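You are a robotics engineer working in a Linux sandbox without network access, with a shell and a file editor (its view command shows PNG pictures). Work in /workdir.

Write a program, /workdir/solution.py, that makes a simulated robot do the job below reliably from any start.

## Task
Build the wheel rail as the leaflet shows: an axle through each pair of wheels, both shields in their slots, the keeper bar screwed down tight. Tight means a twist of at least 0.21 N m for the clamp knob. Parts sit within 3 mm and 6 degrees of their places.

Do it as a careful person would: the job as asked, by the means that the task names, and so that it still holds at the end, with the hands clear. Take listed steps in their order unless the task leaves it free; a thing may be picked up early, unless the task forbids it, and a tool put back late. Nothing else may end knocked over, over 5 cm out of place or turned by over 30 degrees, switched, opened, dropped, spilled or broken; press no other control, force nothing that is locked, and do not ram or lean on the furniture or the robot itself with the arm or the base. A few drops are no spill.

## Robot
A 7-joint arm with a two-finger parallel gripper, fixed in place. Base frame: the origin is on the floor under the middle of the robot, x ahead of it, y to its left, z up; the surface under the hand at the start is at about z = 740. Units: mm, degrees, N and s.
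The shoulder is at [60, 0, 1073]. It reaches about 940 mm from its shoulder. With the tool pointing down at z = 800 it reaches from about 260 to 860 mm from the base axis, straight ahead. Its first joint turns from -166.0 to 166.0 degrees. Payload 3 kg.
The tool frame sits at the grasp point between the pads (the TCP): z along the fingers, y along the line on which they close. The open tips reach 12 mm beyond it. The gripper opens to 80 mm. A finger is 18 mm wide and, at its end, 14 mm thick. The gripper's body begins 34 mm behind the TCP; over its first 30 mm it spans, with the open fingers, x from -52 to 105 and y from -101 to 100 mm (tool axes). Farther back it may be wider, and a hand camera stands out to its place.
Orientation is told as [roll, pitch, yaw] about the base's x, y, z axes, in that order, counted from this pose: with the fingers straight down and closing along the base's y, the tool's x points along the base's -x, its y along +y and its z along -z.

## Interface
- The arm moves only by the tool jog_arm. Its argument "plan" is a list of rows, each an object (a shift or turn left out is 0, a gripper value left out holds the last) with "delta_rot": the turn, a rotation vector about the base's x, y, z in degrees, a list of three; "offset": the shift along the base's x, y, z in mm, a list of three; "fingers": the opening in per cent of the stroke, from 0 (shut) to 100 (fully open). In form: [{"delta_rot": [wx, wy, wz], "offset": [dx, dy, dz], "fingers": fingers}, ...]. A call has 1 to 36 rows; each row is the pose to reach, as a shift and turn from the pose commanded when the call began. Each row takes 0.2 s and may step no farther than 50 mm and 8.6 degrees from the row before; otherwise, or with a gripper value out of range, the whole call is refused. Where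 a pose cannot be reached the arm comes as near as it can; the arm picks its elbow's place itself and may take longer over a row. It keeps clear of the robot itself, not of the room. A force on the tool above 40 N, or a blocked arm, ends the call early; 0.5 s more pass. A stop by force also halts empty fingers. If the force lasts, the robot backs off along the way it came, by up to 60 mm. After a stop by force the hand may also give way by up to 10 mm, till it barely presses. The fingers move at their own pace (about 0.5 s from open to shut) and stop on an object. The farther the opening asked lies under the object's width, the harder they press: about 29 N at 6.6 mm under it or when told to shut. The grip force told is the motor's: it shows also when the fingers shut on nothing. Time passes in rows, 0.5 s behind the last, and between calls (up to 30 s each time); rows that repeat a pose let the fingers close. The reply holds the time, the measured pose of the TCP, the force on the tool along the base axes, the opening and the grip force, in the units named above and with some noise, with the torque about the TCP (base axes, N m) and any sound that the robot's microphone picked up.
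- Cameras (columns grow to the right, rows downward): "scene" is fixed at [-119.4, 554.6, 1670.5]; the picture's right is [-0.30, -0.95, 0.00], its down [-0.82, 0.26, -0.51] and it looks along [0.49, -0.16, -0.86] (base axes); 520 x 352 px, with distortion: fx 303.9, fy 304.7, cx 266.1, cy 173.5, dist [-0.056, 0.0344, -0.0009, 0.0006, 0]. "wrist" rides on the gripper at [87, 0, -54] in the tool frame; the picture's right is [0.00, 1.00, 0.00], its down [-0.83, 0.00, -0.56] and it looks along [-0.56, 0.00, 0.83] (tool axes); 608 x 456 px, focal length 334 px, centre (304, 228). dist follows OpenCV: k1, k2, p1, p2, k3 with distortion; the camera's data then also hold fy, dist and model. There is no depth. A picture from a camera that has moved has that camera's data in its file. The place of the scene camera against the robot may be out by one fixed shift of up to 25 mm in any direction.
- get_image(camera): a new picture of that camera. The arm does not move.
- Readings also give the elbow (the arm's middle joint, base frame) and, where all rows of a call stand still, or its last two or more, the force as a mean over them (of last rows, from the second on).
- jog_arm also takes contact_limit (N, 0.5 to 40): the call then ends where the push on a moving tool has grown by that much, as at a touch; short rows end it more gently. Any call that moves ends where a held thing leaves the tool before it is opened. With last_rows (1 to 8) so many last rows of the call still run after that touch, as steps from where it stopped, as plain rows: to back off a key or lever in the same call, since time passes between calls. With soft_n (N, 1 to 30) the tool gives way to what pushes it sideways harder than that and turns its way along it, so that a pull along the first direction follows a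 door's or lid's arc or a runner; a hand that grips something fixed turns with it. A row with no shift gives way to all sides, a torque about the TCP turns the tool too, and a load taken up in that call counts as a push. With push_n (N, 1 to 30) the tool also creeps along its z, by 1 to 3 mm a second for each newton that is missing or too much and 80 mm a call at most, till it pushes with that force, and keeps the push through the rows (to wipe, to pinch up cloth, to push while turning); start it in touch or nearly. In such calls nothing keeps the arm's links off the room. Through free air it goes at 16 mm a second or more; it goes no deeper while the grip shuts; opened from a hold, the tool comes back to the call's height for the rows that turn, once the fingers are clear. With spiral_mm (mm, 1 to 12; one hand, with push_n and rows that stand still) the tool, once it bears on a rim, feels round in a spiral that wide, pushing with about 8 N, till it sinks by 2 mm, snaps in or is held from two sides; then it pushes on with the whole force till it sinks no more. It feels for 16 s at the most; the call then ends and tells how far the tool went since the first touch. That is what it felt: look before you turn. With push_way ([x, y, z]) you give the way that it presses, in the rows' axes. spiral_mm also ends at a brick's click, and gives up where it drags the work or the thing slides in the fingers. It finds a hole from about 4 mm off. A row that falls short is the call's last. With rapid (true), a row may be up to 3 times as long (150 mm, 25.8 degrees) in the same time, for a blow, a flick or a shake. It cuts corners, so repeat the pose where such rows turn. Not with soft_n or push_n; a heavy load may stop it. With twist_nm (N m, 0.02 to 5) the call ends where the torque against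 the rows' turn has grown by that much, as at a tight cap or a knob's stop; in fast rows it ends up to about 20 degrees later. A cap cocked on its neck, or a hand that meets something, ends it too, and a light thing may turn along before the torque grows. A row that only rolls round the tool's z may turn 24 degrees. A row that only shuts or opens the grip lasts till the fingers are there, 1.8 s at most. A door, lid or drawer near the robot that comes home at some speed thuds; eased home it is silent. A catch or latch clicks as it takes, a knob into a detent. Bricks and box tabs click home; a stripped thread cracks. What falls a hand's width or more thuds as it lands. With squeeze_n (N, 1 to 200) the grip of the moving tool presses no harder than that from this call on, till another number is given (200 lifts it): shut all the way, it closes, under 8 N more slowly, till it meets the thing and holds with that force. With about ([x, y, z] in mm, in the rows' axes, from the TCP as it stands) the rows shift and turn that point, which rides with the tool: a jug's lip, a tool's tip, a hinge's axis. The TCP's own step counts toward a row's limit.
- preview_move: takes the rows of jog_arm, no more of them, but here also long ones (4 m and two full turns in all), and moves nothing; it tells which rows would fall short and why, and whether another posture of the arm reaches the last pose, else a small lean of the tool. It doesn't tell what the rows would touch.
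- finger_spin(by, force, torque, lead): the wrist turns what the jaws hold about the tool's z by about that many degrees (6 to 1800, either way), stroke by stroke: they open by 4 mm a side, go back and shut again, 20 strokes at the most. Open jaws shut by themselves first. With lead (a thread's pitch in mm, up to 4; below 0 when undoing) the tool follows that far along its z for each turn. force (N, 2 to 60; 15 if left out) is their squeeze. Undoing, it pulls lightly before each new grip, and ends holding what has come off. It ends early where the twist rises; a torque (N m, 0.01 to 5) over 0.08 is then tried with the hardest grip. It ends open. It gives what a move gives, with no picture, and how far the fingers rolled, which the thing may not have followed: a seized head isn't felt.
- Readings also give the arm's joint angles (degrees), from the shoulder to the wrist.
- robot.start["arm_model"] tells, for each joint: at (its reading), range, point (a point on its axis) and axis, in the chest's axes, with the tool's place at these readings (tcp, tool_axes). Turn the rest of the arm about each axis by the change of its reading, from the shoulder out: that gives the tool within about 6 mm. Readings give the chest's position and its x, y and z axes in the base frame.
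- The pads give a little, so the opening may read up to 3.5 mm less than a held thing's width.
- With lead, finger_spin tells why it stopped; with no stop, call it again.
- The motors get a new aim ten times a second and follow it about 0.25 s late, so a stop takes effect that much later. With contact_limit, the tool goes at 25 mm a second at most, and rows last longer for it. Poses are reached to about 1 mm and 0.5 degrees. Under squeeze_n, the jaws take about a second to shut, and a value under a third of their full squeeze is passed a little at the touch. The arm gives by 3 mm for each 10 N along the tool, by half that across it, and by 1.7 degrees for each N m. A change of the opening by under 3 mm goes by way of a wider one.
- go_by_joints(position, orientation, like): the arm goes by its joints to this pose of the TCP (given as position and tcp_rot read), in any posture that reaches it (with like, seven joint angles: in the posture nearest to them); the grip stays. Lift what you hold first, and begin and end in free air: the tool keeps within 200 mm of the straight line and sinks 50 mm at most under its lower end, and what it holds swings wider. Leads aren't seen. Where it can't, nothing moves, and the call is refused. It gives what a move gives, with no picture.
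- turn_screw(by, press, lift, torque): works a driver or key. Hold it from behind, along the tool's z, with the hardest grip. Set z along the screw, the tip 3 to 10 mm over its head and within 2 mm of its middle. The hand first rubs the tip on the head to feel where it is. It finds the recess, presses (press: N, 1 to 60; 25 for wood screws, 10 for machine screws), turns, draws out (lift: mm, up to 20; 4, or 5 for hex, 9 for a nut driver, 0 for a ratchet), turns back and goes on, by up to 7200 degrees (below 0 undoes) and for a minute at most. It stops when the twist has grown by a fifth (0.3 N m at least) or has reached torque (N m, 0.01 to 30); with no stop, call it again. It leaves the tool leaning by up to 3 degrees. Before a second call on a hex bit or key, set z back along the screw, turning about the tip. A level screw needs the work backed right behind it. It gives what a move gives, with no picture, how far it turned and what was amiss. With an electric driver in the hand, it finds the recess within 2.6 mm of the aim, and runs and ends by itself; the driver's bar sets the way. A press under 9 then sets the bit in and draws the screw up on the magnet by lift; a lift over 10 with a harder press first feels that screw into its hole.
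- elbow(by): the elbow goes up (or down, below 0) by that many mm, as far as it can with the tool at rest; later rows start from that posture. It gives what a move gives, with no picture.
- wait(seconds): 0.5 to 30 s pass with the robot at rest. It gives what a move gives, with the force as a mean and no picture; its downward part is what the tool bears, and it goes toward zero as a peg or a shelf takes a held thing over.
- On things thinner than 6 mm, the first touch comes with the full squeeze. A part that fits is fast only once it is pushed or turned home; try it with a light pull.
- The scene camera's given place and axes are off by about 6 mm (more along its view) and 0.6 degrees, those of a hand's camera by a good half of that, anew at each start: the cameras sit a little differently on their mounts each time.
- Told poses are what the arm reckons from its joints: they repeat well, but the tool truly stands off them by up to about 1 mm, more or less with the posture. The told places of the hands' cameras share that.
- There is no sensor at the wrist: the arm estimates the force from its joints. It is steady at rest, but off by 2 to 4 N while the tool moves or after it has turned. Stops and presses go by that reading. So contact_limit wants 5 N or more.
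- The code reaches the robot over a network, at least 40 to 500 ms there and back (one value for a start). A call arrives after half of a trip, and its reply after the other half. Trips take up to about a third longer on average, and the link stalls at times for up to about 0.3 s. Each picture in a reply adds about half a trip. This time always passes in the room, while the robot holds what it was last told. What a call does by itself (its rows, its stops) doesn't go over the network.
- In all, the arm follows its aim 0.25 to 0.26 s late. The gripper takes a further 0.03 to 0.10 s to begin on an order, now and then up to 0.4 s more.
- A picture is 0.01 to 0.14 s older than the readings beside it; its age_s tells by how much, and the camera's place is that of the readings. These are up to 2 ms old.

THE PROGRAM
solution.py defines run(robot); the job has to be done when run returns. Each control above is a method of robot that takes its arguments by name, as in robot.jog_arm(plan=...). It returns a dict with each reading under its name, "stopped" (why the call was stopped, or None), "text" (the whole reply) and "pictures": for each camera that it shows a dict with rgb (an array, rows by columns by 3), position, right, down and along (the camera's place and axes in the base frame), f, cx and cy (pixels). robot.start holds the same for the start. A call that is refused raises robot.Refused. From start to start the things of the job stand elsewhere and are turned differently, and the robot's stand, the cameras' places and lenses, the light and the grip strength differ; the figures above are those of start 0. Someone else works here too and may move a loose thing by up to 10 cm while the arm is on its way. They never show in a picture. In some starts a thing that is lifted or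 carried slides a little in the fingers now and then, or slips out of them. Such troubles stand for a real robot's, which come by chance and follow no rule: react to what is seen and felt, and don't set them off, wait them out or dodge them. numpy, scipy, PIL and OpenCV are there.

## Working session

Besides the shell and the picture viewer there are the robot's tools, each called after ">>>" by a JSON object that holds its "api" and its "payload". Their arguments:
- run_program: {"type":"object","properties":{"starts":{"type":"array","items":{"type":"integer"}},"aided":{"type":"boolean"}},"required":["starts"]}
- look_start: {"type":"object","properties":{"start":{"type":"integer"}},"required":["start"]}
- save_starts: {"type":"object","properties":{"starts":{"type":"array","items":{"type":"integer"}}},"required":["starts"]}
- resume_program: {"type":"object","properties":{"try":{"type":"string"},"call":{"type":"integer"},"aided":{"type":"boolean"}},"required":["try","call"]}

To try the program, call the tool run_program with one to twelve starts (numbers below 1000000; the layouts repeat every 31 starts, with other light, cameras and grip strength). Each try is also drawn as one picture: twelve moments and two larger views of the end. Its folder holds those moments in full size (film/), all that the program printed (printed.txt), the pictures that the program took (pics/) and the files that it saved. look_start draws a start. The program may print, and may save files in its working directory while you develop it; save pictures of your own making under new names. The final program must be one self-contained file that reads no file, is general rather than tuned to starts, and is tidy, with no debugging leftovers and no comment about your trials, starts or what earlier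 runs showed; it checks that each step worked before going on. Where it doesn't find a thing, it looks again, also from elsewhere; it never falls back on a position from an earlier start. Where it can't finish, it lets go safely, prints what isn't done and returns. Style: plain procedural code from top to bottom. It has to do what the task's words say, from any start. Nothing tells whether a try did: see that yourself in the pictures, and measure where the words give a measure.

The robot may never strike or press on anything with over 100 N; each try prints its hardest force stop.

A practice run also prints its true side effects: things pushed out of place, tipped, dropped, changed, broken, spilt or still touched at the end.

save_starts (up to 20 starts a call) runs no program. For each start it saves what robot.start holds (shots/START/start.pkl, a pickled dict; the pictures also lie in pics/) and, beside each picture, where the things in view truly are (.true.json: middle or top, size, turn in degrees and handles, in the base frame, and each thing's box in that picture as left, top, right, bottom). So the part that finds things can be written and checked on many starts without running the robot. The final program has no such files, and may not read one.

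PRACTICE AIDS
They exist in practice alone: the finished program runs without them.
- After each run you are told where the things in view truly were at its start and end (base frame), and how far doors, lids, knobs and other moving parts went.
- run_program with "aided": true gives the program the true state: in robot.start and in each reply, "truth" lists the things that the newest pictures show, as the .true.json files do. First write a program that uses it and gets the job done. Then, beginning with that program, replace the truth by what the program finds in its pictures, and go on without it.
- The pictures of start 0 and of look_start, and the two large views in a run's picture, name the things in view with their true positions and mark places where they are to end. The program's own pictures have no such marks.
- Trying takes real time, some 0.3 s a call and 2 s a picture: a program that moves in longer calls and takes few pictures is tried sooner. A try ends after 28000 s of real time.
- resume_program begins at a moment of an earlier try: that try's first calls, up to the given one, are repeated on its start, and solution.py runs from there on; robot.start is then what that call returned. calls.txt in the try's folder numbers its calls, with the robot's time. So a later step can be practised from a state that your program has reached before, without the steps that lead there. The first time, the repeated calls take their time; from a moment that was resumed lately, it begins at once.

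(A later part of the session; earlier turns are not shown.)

```bash
cd /workdir && wc -l src/* && cat src/a_shapes.py src/b_vision.py
```

```text
  231 src/a_shapes.py
  369 src/b_vision.py
  282 src/c_motion.py
  289 src/d_find.py
  569 src/e_work.py
   30 src/z_dev.py
 1770 total
"""Builds the wheel rail: wheels, axles, shields, keeper bar and clamp knobs, in that order.

Every thing is a set of convex solids. They serve to measure it by its edges in the wrist
camera's pictures, to tell what hides what, and to keep the hand clear of it.
Units are mm, degrees and N; poses are 4 x 4 matrices.
"""
from itertools import combinations, product

import cv2
import numpy as np
from numpy.linalg import inv, norm
from scipy.ndimage import map_coordinates, maximum_filter1d
from scipy.spatial import ConvexHull
from scipy.spatial.transform import Rotation

BENCH_Z = 740.0
SIDES = (-1, 1)
ONE_COLOURED = ('axle', 'shield', 'keeper', 'knob')
UP = np.array([0.0, 0.0, 1.0])


# ---------------------------------------------------------------- poses

def pose(x=0.0, y=0.0, z=0.0, yaw=0.0, pitch=0.0, roll=0.0):
    m = np.eye(4)
    m[:3, :3] = Rotation.from_euler('xyz', [roll, pitch, yaw], degrees=True).as_matrix()
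    m[:3, 3] = x, y, z
    return m


def turn(vector):
    return Rotation.from_rotvec(vector, degrees=True).as_matrix()


def turn_between(a, b):
    """The rotation vector that takes pose a to pose b."""
    return Rotation.from_matrix(b[:3, :3] @ a[:3, :3].T).as_rotvec(degrees=True)


def moved(m, shift, rotation=(0, 0, 0)):
    """The pose shifted, and turned about its own origin."""
    out = m.copy()
    out[:3, :3] = turn(rotation) @ m[:3, :3]
    out[:3, 3] += shift
    return out


def apply(m, points):
    return np.asarray(points, float) @ m[:3, :3].T + m[:3, 3]


def heading(vector):
    return np.degrees(np.arctan2(vector[1], vector[0]))


def tilt(m):
    """The angle between the pose's z and the vertical."""
    return np.degrees(np.arccos(np.clip(m[2, 2], -1, 1)))


def wrap(angle, period=360):
    return (angle + period / 2) % period - period / 2


# ---------------------------------------------------------------- shapes

def grid(xs, ys, zs):
    """All combinations of the coordinates; two of each give a box."""
    return np.array(list(product(*map(np.atleast_1d, (xs, ys, zs)))), float)


def both(value):
    return -value, value


def lathe(axis, profile, centre=(0, 0, 0), count=24):
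    """Rings about a coordinate axis, one for each (place on the axis, radius)."""
    a = np.arange(count) * 2 * np.pi / count
    rings = np.vstack([np.c_[np.full(count, h), r * np.cos(a), r * np.sin(a)] for h, r in profile])
    return np.roll(rings, axis, axis=1) + centre


def border(xs, ys, z, step=45):
    """Points along the sides of a level rectangle."""
    along = [np.linspace(a, b, int((b - a) / step) + 2) for a, b in (xs, ys)]
    return np.vstack([grid(along[0], ys, z), grid(xs, along[1][1:-1], z)])


def depth_outside(shape, points):
    """How far each point lies outside the shape (below 0: inside)."""
    sides = points @ shape['planes'][:, :3].T + shape['planes'][:, 3]
    return np.maximum.reduceat(sides, shape['firsts'], axis=1).min(axis=1)


def make_shape(solids, marks=(), step=1.5):
    """Face planes and edge points of convex solids; marks are (colour, points) to know it by."""
    planes, edges = [], []
    for corners in solids:
        hull = ConvexHull(corners)
        planes.append(np.unique(hull.equations.round(5), axis=0))
        for face, k in product(range(len(hull.simplices)), range(3)):
            other = hull.neighbors[face, k]
            left, right = hull.equations[[face, other], :3]
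            if other > face and left @ right < 0.9999:
                a, b = corners[hull.simplices[face, [k - 1, k - 2]]]
                length = norm(b - a)
                count = max(1, int(length / step))
                points = a + np.outer((np.arange(count) + 0.5) / count, b - a)
                edges.append(np.c_[points, np.tile(np.r_[(b - a) / length, left, right], (count, 1))])
    corners = np.vstack(solids)
    shape = {'planes': np.vstack(planes), 'firsts': np.cumsum([0] + [len(p) for p in planes[:-1]]),
             'low': corners.min(axis=0), 'high': corners.max(axis=0), 'marks': marks}
    edges = np.vstack(edges).reshape(-1, 4, 3)
    point, _, left, right = edges.transpose(1, 0, 2)
    in_the_open = np.minimum(depth_outside(shape, point + 0.1 * left), depth_outside(shape, point + 0.1 * right))
    on_a_flat = depth_outside(shape, point + 0.3 * (left + right)) > 0
    shape['edges'] = edges[(in_the_open > 0) | ~on_a_flat & (depth_outside(shape, point) > -0.05)]
    return shape


def board_marks(xs, ys, z):
    inner, outer = np.array([8, -8]), np.array([-10, 10])
    return [('grey', border(xs + inner, ys + inner, z)), ('wood', border(xs + outer, ys + outer, z))]


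STATIONS = (-96, -32, 32, 96)
STUD_X = 178


def frame_shape():
    solids = [grid(both(195), both(61.5), (0, 12))]
    ends = [(-134, -134)] + [(x + s * 4.2, x + s * 5.3) for x in STATIONS for s in SIDES] + [(134, 134)]
    for ys in (both(8.9), (30.7, 38.4), (-38.4, -30.7)):
        solids.append(grid(both(134), ys, (12, 40.4)))
        for (low_a, top_a), (low_b, top_b) in zip(ends[::2], ends[1::2]):
            solids.append(np.vstack([grid((low_a, low_b), ys, 40.4), grid((top_a, top_b), ys, 49)]))
    post = (((134, 143.2), (42.8, 47.9)), ((134, 143.2), (53.25, 58.4)), ((143.2, 150.8), (42.8, 58.4)))
    solids += [grid(xs, ys, (12, 40.4)) * mirror for xs, ys in post for mirror in grid(SIDES, SIDES, 1)]
    for x in both(STUD_X):
        solids += [lathe(2, ((12, 11), (28.7, 11)), (x, 0, 0)), lathe(2, ((28.7, 2.9), (44.5, 2.9)), (x, 0, 0))]
    posts = grid((-147, -142, -137, 137, 142, 147), (-55, -46, 46, 55), 36)
    return make_shape(solids, board_marks(both(195), both(61.5), 12.1) + [('black', posts)])


def wheel_shape():
    rim = np.array([(4.9, 26.8), (6.2, 27.8), (7.5, 27.9), (8.8, 27.5), (9.7, 26.8), (10, 25.2)])
    solids = [lathe(1, rim * [s, 1], count=48) for s in SIDES] + [lathe(1, ((-4.9, 26.75), (4.9, 26.75)), count=48)]
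    return make_shape(solids, [('yellow', lathe(1, ((-7.5, 28), (7.5, 28))))])


WHEEL_SLOTS = grid(both(44), (-93, -31, 31, 93), 39.3)


def wheel_tray_shape():
    solids = [grid(both(85), both(120), (0, 8))]
    for slot, s in product(WHEEL_SLOTS * [1, 1, 0], SIDES):
        solids.append(grid(both(15), (10.7 * s, 14.7 * s), (8, 20)) + slot)
        solids.append(np.vstack([grid((3 * s, 21 * s), both(10), 8), grid(21 * s, both(10), 18.5)]) + slot)
    return make_shape(solids, board_marks(both(85), both(120), 8.1))


AXLE_SLOTS = grid((-66, -22, 22, 66), 0, 26.3)


def axle_shape():
    return make_shape([lathe(0, ((-46, 2.2), (-42, 4), (42, 4), (46, 2.2)))],
                      [('shiny', grid(np.linspace(-42, 42, 8), 0, 0))], step=0.8)


def axle_board_shape():
    solids = [grid(both(90), (-170, 70), (0, 8.3))] + [grid(both(85), (26 * s, 34 * s), (8.3, 22.4)) for s in SIDES]
    for x, mirror in product(AXLE_SLOTS[:, 0], grid(SIDES, SIDES, 1)):
        solids.append(grid((4.5, 8.3), (26, 34), (22.4, 27)) * mirror + [x, 0, 0])
    return make_shape(solids, board_marks(both(90), (-170, 70), 8.4) + [
        ('plain', grid((-65, 0, 65), (-145, -80), 8.4))])


SHIELD_SLOTS = grid(0, both(21), 28.3)


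def shield_shape():
    return make_shape([grid(both(141.7), both(1.9), both(23))],
                      [('green', grid(np.linspace(-136, 136, 18), 0, (-10, 6, 22)))])


def shield_tray_shape():
    solids = [grid(both(200), (-35, 81), (0, 5.2))]
    for y, mirror in product(SHIELD_SLOTS[:, 1], grid(SIDES, SIDES, 1)):
        solids.append(grid((90, 109.5), (2.6, 9.6), (5.2, 21.2)) * mirror + [0, y, 0])
    return make_shape(solids, board_marks(both(200), (-35, 81), 5.3))


def keeper_shape():
    solids = [grid(both(144), both(7.7), (21.8, 37.7))]
    for s in SIDES:
        solids += [grid((136 * s, 146.5 * s), both(7.7), (0, 30)), grid((146.5 * s, 192 * s), both(10.9), (0, 4.5)),
                   lathe(2, ((3, 3.7), (4.65, 3.7)), (STUD_X * s, 0, 0))]
    inside = np.vstack([grid(np.linspace(-140, 140, 15), both(3), 35), grid((-187, -163, 163, 187), both(6), 2.5)])
    return make_shape(solids, [('red', inside)])


def knob_shape():
    outline = ((14.6, 0.4), (13.9, 1.9), (10.2, 5.6))
    lobe = np.vstack([grid(x, both(y), (10.4, 23.1)) for x, y in outline])
    solids = [apply(pose(yaw=yaw), lobe) for yaw in range(0, 360, 60)]
    solids += [lathe(2, ((10.4, 12.1), (23.1, 12.1))), lathe(2, ((0, 7.8), (10.4, 7.8)))]
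    return make_shape(solids, [('orange', lathe(2, ((12, 4), (20, 9.5)), count=6))], step=0.8)


def leaflet_shape():
    """The leaflet on its stand, from the middle of its lower edge."""
    along = np.linspace(-208, 208, 12)
    return make_shape([np.vstack([grid(both(216), 0, (0, 4)), grid(both(216), 180, (0, 272))])], [
        ('grey', grid(along, 8, 16)), ('grey', grid(along, 56, 88)),
        ('wood', grid(along, -8, 0)), ('wood', grid(both(226), (0, 10, 20), 0))], step=4)


SHAPES = {
    'frame': frame_shape(), 'wheel': wheel_shape(), 'wheel tray': wheel_tray_shape(), 'axle': axle_shape(),
    'axle board': axle_board_shape(), 'shield': shield_shape(), 'shield tray': shield_tray_shape(),
    'keeper': keeper_shape(), 'knob': knob_shape(), 'leaflet': leaflet_shape(),
    'finger': make_shape([grid(both(9), (0, 14), (-8, 11.7)),
                          np.vstack([grid(both(9), (0, 14.5), -8), grid(both(10.5), (0, 26), (-26, -34))])], step=3),
    'open pads': make_shape([grid(both(8.8), ys, (-6.2, 8.75)) * [1, s, 1]
                             for ys in ((40.1, 49.3), (49.32, 54.2)) for s in SIDES]),
    'hand': make_shape([np.vstack([grid(both(18), both(98), -36), grid(both(26), both(102), -50),
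                                   grid(both(33), both(102), -100)]),
                        np.vstack([grid((0, 88), both(30), -48), grid((0, 125), both(30), (-80, -100))]),
                        grid((-52, 0), both(40), (-100, -45)), lathe(2, ((-290, 60), (-100, 60)), count=8)], step=8),
}


# ---------------------------------------------------------------- what is known

STATE = {}
THINGS = []
TOOL = {'id': -1, 'kind': 'tool', 'pose': np.eye(4), 'on': None, 'lost': False}


def add_thing(kind, place, on=None):
    """Notes a thing; with `on`, its pose counts from that thing and rides with it."""
    THINGS.append({'id': len(THINGS), 'kind': kind, 'pose': place, 'on': on, 'lost': on is None,
                   'fallen': False, 'placed': False, 'least share': 0.3, 'strokes': 0})
    return THINGS[-1]


def where(thing):
    return where(thing['on']) @ thing['pose'] if thing['on'] else thing['pose']


def set_place(thing, place, on):
    thing['on'], thing['pose'] = on, inv(where(on)) @ place if on else place


def lose(thing):
    """Notes that the thing is not where it was; a part may then lie in any way."""
    thing.update({'lost': True, 'fallen': thing['kind'] in RACKS, 'placed': False})


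def things(*kinds):
    return [thing for thing in THINGS if thing['kind'] in kinds]


def the(kind):
    return things(kind)[0]


def known(thing):
    return not thing['lost'] and (thing['on'] is None or known(thing['on']))


def bodies(among=THINGS, without=()):
    return [(SHAPES[t['kind']], where(t)) for t in among if t not in without and known(t)]


def finger_bodies(tool, opening):
    return [(SHAPES['finger'], tool @ pose(yaw=yaw) @ pose(y=opening / 2)) for yaw in (0, 180)]


# ---------------------------------------------------------------- pictures

WOOD_CHROMA = np.array([0.18, -0.22])
EDGE_MIN = 3.5


def make_view(picture, tool, opening):
    rgb = picture['rgb'].astype(np.float32)
    return {'rgb': rgb, 'tones': 16 * np.sqrt(cv2.GaussianBlur(rgb, (0, 0), 0.6) + 10), 'tool': tool,
            'fingers': finger_bodies(tool, opening), 'f': picture['f'],
            'centre': np.array([picture['cx'], picture['cy']]) - 0.5}


def camera(view):
    return view['tool'] @ STATE['mount']


def project(view, points):
    """Pixels of the points, and which of them lie in the picture."""
    local = apply(inv(camera(view)), points)
    pixels = view['centre'] + view['f'] * local[:, :2] / np.maximum(local[:, 2:], 1)
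    size = view['rgb'].shape[1::-1]
    return pixels, (local[:, 2] > 10) & (pixels > 3).all(axis=1) & (pixels < np.subtract(size, 4)).all(axis=1)


def hidden(points, eye, obstacles, grown=-0.1):
    """Which points have an obstacle, grown by so much, between them and the eye."""
    out = np.zeros(len(points), bool)
    for shape, place in obstacles:
        to_local = inv(place)
        start, end = apply(to_local, points), apply(to_local, eye)
        ray = end - start + 1e-9
        a, b = (shape['low'] - grown - start) / ray, (shape['high'] + grown - start) / ray
        near = ~out & (np.minimum(a, b).max(axis=1).clip(0) < np.maximum(a, b).min(axis=1))
        if near.any():
            normals, offsets = shape['planes'][:, :3], shape['planes'][:, 3] - grown
            at_start, at_end = start[near] @ normals.T + offsets, normals @ end + offsets
            crossing = at_start / (at_start - at_end + 1e-9)
            enter = np.where(at_start > 0, np.where(at_end > 0, 2, crossing), 0)
            leave = np.where((at_start <= 0) & (at_end > 0), crossing, 1)
            out[near] = (np.maximum.reduceat(enter, shape['firsts'], axis=1)
                         < np.minimum.reduceat(leave, shape['firsts'], axis=1)).any(axis=1)
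    return out


def in_sight(view, points, obstacles):
    seen = project(view, points)[1]
    eye = camera(view)[:3, 3]
    seen[seen] = ~hidden(points[seen], eye, view['fingers'], 0.6)
    seen[seen] = ~hidden(points[seen], eye, obstacles)
    return seen


def chroma(view):
    """Log red and log blue against green, and log green."""
    logs = np.log(cv2.GaussianBlur(view['rgb'], (0, 0), 0.7) + 8)
    return np.dstack([logs[..., 0] - logs[..., 1], logs[..., 2] - logs[..., 1], logs[..., 1]])


def balance_colours(views):
    """Takes the bench's wood, the commonest warm colour, as the reference for all colours."""
    pixels = np.vstack([chroma(view)[::4, ::4].reshape(-1, 3) for view in views])
    wood = np.median(pixels[pixels[:, 0] - pixels[:, 1] > 0.3], axis=0)
    for _ in range(3):
        wood = np.median(pixels[norm(pixels[:, :2] - wood[:2], axis=1) < 0.12], axis=0)
    STATE['cast'] = wood - np.r_[WOOD_CHROMA, 0]


def colours(view):
    if 'colours' not in view:
        red, blue, light = (chroma(view) - STATE['cast']).transpose(2, 0, 1)
        grey = np.hypot(red + 0.01, blue - 0.025) < 0.1
        contrast = cv2.morphologyEx(light, cv2.MORPH_GRADIENT, np.ones((7, 7)))
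        streaks = sum(cv2.morphologyEx(light, way, np.ones((9, 9))) for way in (cv2.MORPH_TOPHAT, cv2.MORPH_BLACKHAT))
        view['colours'] = {
            'wood': np.hypot(red - WOOD_CHROMA[0], blue - WOOD_CHROMA[1]) < 0.11,
            'grey': grey & (light > -0.8), 'black': (light < -0.7) & (np.hypot(red, blue) < 0.2),
            'plain': grey & (contrast < 0.12),
            'shiny': (cv2.blur(streaks, (5, 5)) > 0.13) & (np.hypot(red, blue) < 0.22),
            'yellow': (blue < -0.25) & (red < -0.25 * blue), 'green': (red < -0.065) & (blue < -0.3 * red),
            'orange': (red > 0.36) & (blue < -0.4 * red), 'red': (red > 0.3) & (blue > -0.3 * red)}
    return view['colours']


def coloured(view, colour, points):
    column, row = project(view, points)[0].round().astype(int).T
    return colours(view)[colour][row, column]


def colour_share(thing, views):
    """The share of a thing's marks in sight that show its colour."""
    hits, obstacles = [], bodies(without=[thing] if thing['kind'] in ONE_COLOURED else [])
    for view, (colour, marks) in product(views, SHAPES[thing['kind']]['marks']):
        points = apply(where(thing), marks)
        hits += list(coloured(view, colour, points[in_sight(view, points, obstacles)]))
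    return np.mean(hits) if len(hits) > 2 else 0.0


# ---------------------------------------------------------------- finding things roughly

CELL = 4
CELL_XS, CELL_YS = np.arange(-400, 1100, CELL), np.arange(-1000, 1050, CELL)


def uncovered(view, covers):
    """1 in the pixels that neither the fingers nor the covers take up, else 0."""
    free = np.ones(view['rgb'].shape[:2], np.float32)
    for shape, place in view['fingers'] + covers:
        points = apply(place, shape['edges'][:, 0])
        pixels, inside = project(view, points[apply(inv(camera(view)), points)[:, 2] > 10])
        if inside.any():
            outline = cv2.convexHull(pixels.astype(np.int32))
            cv2.fillConvexPoly(free, outline, 0)
            cv2.polylines(free, [outline], True, 0, 7)
    return free


def plan_map(views, frees, colour, z, doubt=0.1):
    """Seen from above: how far the views agree that the colour lies at that height."""
    total, count = 0.3 * doubt, doubt
    cells = np.array([[0, CELL, CELL_XS[0]], [CELL, 0, CELL_YS[0]], [0, 0, z], [0, 0, 1]])
    for view, free in zip(views, frees):
        lens = np.array([[view['f'], 0, view['centre'][0]], [0, view['f'], view['centre'][1]], [0, 0, 1]])
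        layers = cv2.warpPerspective(np.dstack([colours(view)[colour] * free, free]),
                                     lens @ inv(camera(view))[:3] @ cells, (len(CELL_YS), len(CELL_XS)),
                                     flags=cv2.INTER_LINEAR | cv2.WARP_INVERSE_MAP)
        total, count = total + layers[..., 0], count + layers[..., 1]
    return total / np.maximum(count, 3 * doubt)


def likely_places(marks, views, covers, z, yaws, count=3):
    """The level poses at height z at which the views best show the marks, with their scores."""
    margin = 300 // CELL
    rows, columns = len(CELL_XS), len(CELL_YS)
    frees = [uncovered(view, covers) for view in views]
    maps = {(colour, h): np.pad((plan_map(views, frees, colour, z + h) * 100).astype(np.int16), margin)
            for colour, points in marks for h in set(points[:, 2])}
    best, best_yaw = np.zeros((rows, columns), np.int16), np.zeros((rows, columns))
    for yaw in yaws:
        score = np.zeros_like(best)
        for colour, points in marks:
            cells = (apply(pose(yaw=yaw), points)[:, :2] / CELL).round().astype(int) + margin
            for (i, j), h in zip(cells, points[:, 2]):
                score += maps[colour, h][i:i + rows, j:j + columns]
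        best_yaw[score > best] = yaw
        best = np.maximum(best, score)
    places = []
    for _ in range(count):
        i, j = np.unravel_index(best.argmax(), best.shape)
        score = best[i, j] / 100 / sum(len(points) for _, points in marks)
        places.append((score, pose(CELL_XS[i], CELL_YS[j], z, best_yaw[i, j])))
        cv2.circle(best, (int(j), int(i)), 24 // CELL, 0, -1)
    return places


def unexplained(view, kind):
    """1 in the pixels where no known thing could be taken for a part of that kind, else 0."""
    free = uncovered(view, bodies(things(kind, 'leaflet')))
    if kind == 'axle':
        for thing in filter(known, THINGS):
            for column, row in visible_edges(thing, view)[1].round().astype(int).tolist():
                cv2.circle(free, (column, row), 4, 0, -1)
    return free


def likely_poses(kind, views, avoid=(), count=8):
    """The poses, however turned, at which the views best show a part's colour, with their scores.
    They are bred from random tries, away from the places to avoid."""
    chance = np.random.default_rng(0)
    colour, edges = SHAPES[kind]['marks'][0][0], chance.permutation(SHAPES[kind]['edges'])[:90]
    marks = edges[:, 0] - (1.3 if kind == 'axle' else 0.6) * (edges[:, 2] + edges[:, 3])
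    frees = [unexplained(view, kind) for view in views]
    corner = np.array([CELL_XS[0], CELL_YS[0], STATE['bench'] - 2])
    volume = np.dstack([plan_map(views, frees, colour, corner[2] + z, 1) for z in range(0, 120, CELL)])
    cells = np.argwhere(volume > 0.4)
    for place in avoid:
        cells = cells[norm((corner + CELL * cells - place[:3, 3])[:, :2], axis=1) > 70]
    if not len(cells):
        return []
    weights = volume[tuple(cells.T)].astype(float) ** 10
    angles = np.c_[chance.uniform(-180, 180, 20000), chance.laplace(0, 12, 20000), chance.uniform(-180, 180, 20000)]
    tries = np.c_[corner + CELL * chance.choice(cells, 20000, p=weights / weights.sum()), angles]
    tries[:, :3] -= Rotation.from_euler('xyz', angles, degrees=True).apply(chance.choice(marks, 20000))

    def score(numbers):
        turns = Rotation.from_euler('xyz', numbers[:, 3:], degrees=True).as_matrix()
        points = (turns @ marks.T + (numbers[:, :3] - corner)[..., None]) / CELL
        return map_coordinates(volume, points.transpose(1, 0, 2), order=1).mean(axis=1)

    tries = tries[np.argsort(-score(tries))[:400]]
    sizes = norm([marks[:, [1, 2]], marks[:, [0, 2]], marks[:, [0, 1]]], axis=2).max(axis=1)
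    for step in np.geomspace(8, 0.7, 16):
        brood = tries + chance.normal(0, step, (16, *tries.shape)) * np.r_[0.6, 0.6, 0.6, np.degrees(1 / sizes)]
        brood[0] = tries
        scores = score(brood.reshape(-1, 6)).reshape(16, -1)
        tries = brood[scores.argmax(axis=0), np.arange(len(tries))]
    poses, scores = [], scores.max(axis=0)
    for k in np.argsort(-scores):
        place = pose(*tries[k, :3], *tries[k, :2:-1])
        apart = [depth_outside(SHAPES[kind], apply(inv(other) @ place, marks)).max() for _, other in poses]
        if len(poses) < count and min(apart, default=np.inf) > 5:
            poses.append((scores[k], place))
    return poses


# ---------------------------------------------------------------- measuring things by their edges

def visible_edges(thing, view):
    """Points on the edges and outlines that the view shows, with their pixels and normals."""
    place, edges = where(thing), SHAPES[thing['kind']]['edges']
    to_eye = apply(inv(place), camera(view)[:3, 3]) - edges[:, 0]
    left, right = ((edges[:, side] * to_eye).sum(axis=1) > 0 for side in (2, 3))
    sharp = (edges[:, 2] * edges[:, 3]).sum(axis=1) < 0.7
    edges = edges[(left != right) | sharp & left]
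    points = apply(place, edges[:, 0])
    pixels = project(view, points)[0]
    along = project(view, apply(place, edges[:, 0] + 0.1 * edges[:, 1]))[0] - pixels
    along /= norm(along, axis=1, keepdims=True) + 1e-12
    spacing = np.where(abs(along) > 0.7, 4, 2)
    keep = np.unique(np.c_[pixels // spacing, spacing], axis=0, return_index=True)[1]
    keep = keep[in_sight(view, points[keep], bodies())]
    return points[keep], pixels[keep], along[keep, ::-1] * [1, -1]


def edge_profiles(view, pixels, normals, reach):
    """The strength of edges across each pixel, in half pixels from -reach to reach."""
    steps = np.arange(-2 * reach - 1, 2 * reach + 2) / 2
    tones = 0
    for aside in (-1.5, 0, 1.5):
        at = (pixels + normals[:, ::-1] * [aside, -aside])[:, None] + normals[:, None] * steps[:, None]
        tones = tones + cv2.remap(view['tones'], at.astype(np.float32), None, cv2.INTER_CUBIC,
                                  borderMode=cv2.BORDER_REPLICATE) / 3
    return norm(tones[:, 2:] - tones[:, :-2], axis=2)


def nearest_edges(profiles):
    """For each profile: the offset in pixels of its clearest edge, and whether there is one."""
    before, here, after = profiles[:, :-2], profiles[:, 1:-1], profiles[:, 2:]
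    offsets = (np.arange(here.shape[1]) - here.shape[1] // 2) / 2
    peaks = (here >= before) & (here > after) & (here > EDGE_MIN)
    best = np.arange(len(here)), (peaks * np.sqrt(here) / (1 + (offsets / offsets[-1]) ** 2)).argmax(axis=1)
    curve = np.minimum(before[best] - 2 * here[best] + after[best], -1e-6)
    return offsets[best[1]] + 0.25 * (before[best] - after[best]) / curve * peaks[best], peaks[best]


def edge_evidence(thing, views, axes, reach):
    """Edge profiles, and how each edge shifts with the thing (6 columns) and with the camera (6 more)."""
    profiles, slopes = [np.zeros((0, 4 * reach + 1))], [np.zeros((0, 12))]
    for view in views:
        points, pixels, normals = visible_edges(thing, view)
        if len(points):
            eye = camera(view)
            local = apply(inv(eye), points)
            pull = np.c_[normals, -(normals * local[:, :2]).sum(axis=1) / local[:, 2]] * view['f'] / local[:, 2:]
            world = pull @ eye[:3, :3].T
            lever = np.radians(np.cross(points - where(thing)[:3, 3], world))
            in_tool = -world @ view['tool'][:3, :3]
            tool_lever = np.radians(np.cross(apply(inv(view['tool']), points), in_tool))
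            slopes.append(np.c_[world @ axes, lever @ axes, in_tool, tool_lever])
            profiles.append(edge_profiles(view, pixels, normals, reach))
    return np.vstack(profiles), np.vstack(slopes)


def best_guess(profiles, slopes, spread):
    """Tries many small changes of pose and returns the one that lays most edges on edges."""
    chance = np.random.default_rng(0)
    some = chance.permutation(len(slopes))[:400]
    strength, slopes = profiles[some] / (profiles[some] + 2 * EDGE_MIN), slopes[some]
    middle, best = strength.shape[1] // 2, np.zeros(len(spread))
    for scale in (1, 0.4, 0.15):
        width = 1 + 2 * int(0.25 * scale * np.median(norm(slopes * spread, axis=1)))
        blurred = cv2.blur(maximum_filter1d(strength, width, axis=1), (width, 1))
        tries = (best + chance.uniform(-scale, scale, (1500, len(spread))) * spread).clip(-spread, spread)
        tries[0] = best
        columns = (2 * tries @ slopes.T + middle).round().astype(int).clip(0, 2 * middle)
        scores = blurred[np.arange(len(slopes)), columns].mean(axis=1)
        best = tries[(scores - 0.004 * ((tries / spread) ** 2).sum(axis=1)).argmax()]
    return best


def fit(thing, views, spread, axes=np.eye(3), mount_spread=(1e-4,) * 6):
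    """Moves the thing, by about the spread at most (3 shifts, 3 turns), till its edges lie on those
    in the views, and with a mount spread the camera too. Returns the share of its edges found;
    edges that run a rare way count more."""
    spread, total = np.r_[spread, mount_spread], np.zeros(12)
    share = 0.0
    for reach in (30, 4, 3, 2, 2):
        profiles, slopes = edge_evidence(thing, views, axes, reach)
        if len(slopes) < 12:
            return 0.0
        if reach > 4:
            change = best_guess(profiles, slopes, spread)
        else:
            offsets, found = nearest_edges(profiles)
            change, prior = np.zeros(12), (3 / spread) ** 2
            for _ in range(5):
                weighted = slopes.T * found / (1 + ((offsets - slopes @ change) * 4 / reach) ** 2)
                change = np.linalg.solve(weighted @ slopes + np.diag(prior), weighted @ offsets - prior * total)
            telling = slopes[:, :3] ** 2
            share = np.average(found & (abs(offsets - slopes @ change) < 0.8),
                               weights=1 + telling @ (1 / (telling.mean(axis=0) + 0.05 * telling.mean())))
        total += change
        set_place(thing, moved(where(thing), axes @ change[:3], axes @ change[3:6]), thing['on'])
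        STATE['mount'] = moved(np.eye(4), change[6:9], change[9:]) @ STATE['mount']
    return share


def best_fit(thing, starts, views, spread, axes):
    """Fits the thing from each starting pose and keeps the best fit, the first unless another is clearly better."""
    fits = []
    for thing['pose'] in starts:
        fits.append((fit(thing, views, spread, axes) * (0.84 if fits else 1), thing['pose']))
    log('    . fits', np.array([f[0] for f in fits])) if len(fits) > 1 else 0  #DEV
    share, thing['pose'] = max(fits, key=lambda result: result[0])
    return share


def level(shift, yaw, height=0.01, tilt=0.001):
    """The spread for a thing that stands on something level."""
    return shift, shift, height, tilt, tilt, yaw
```

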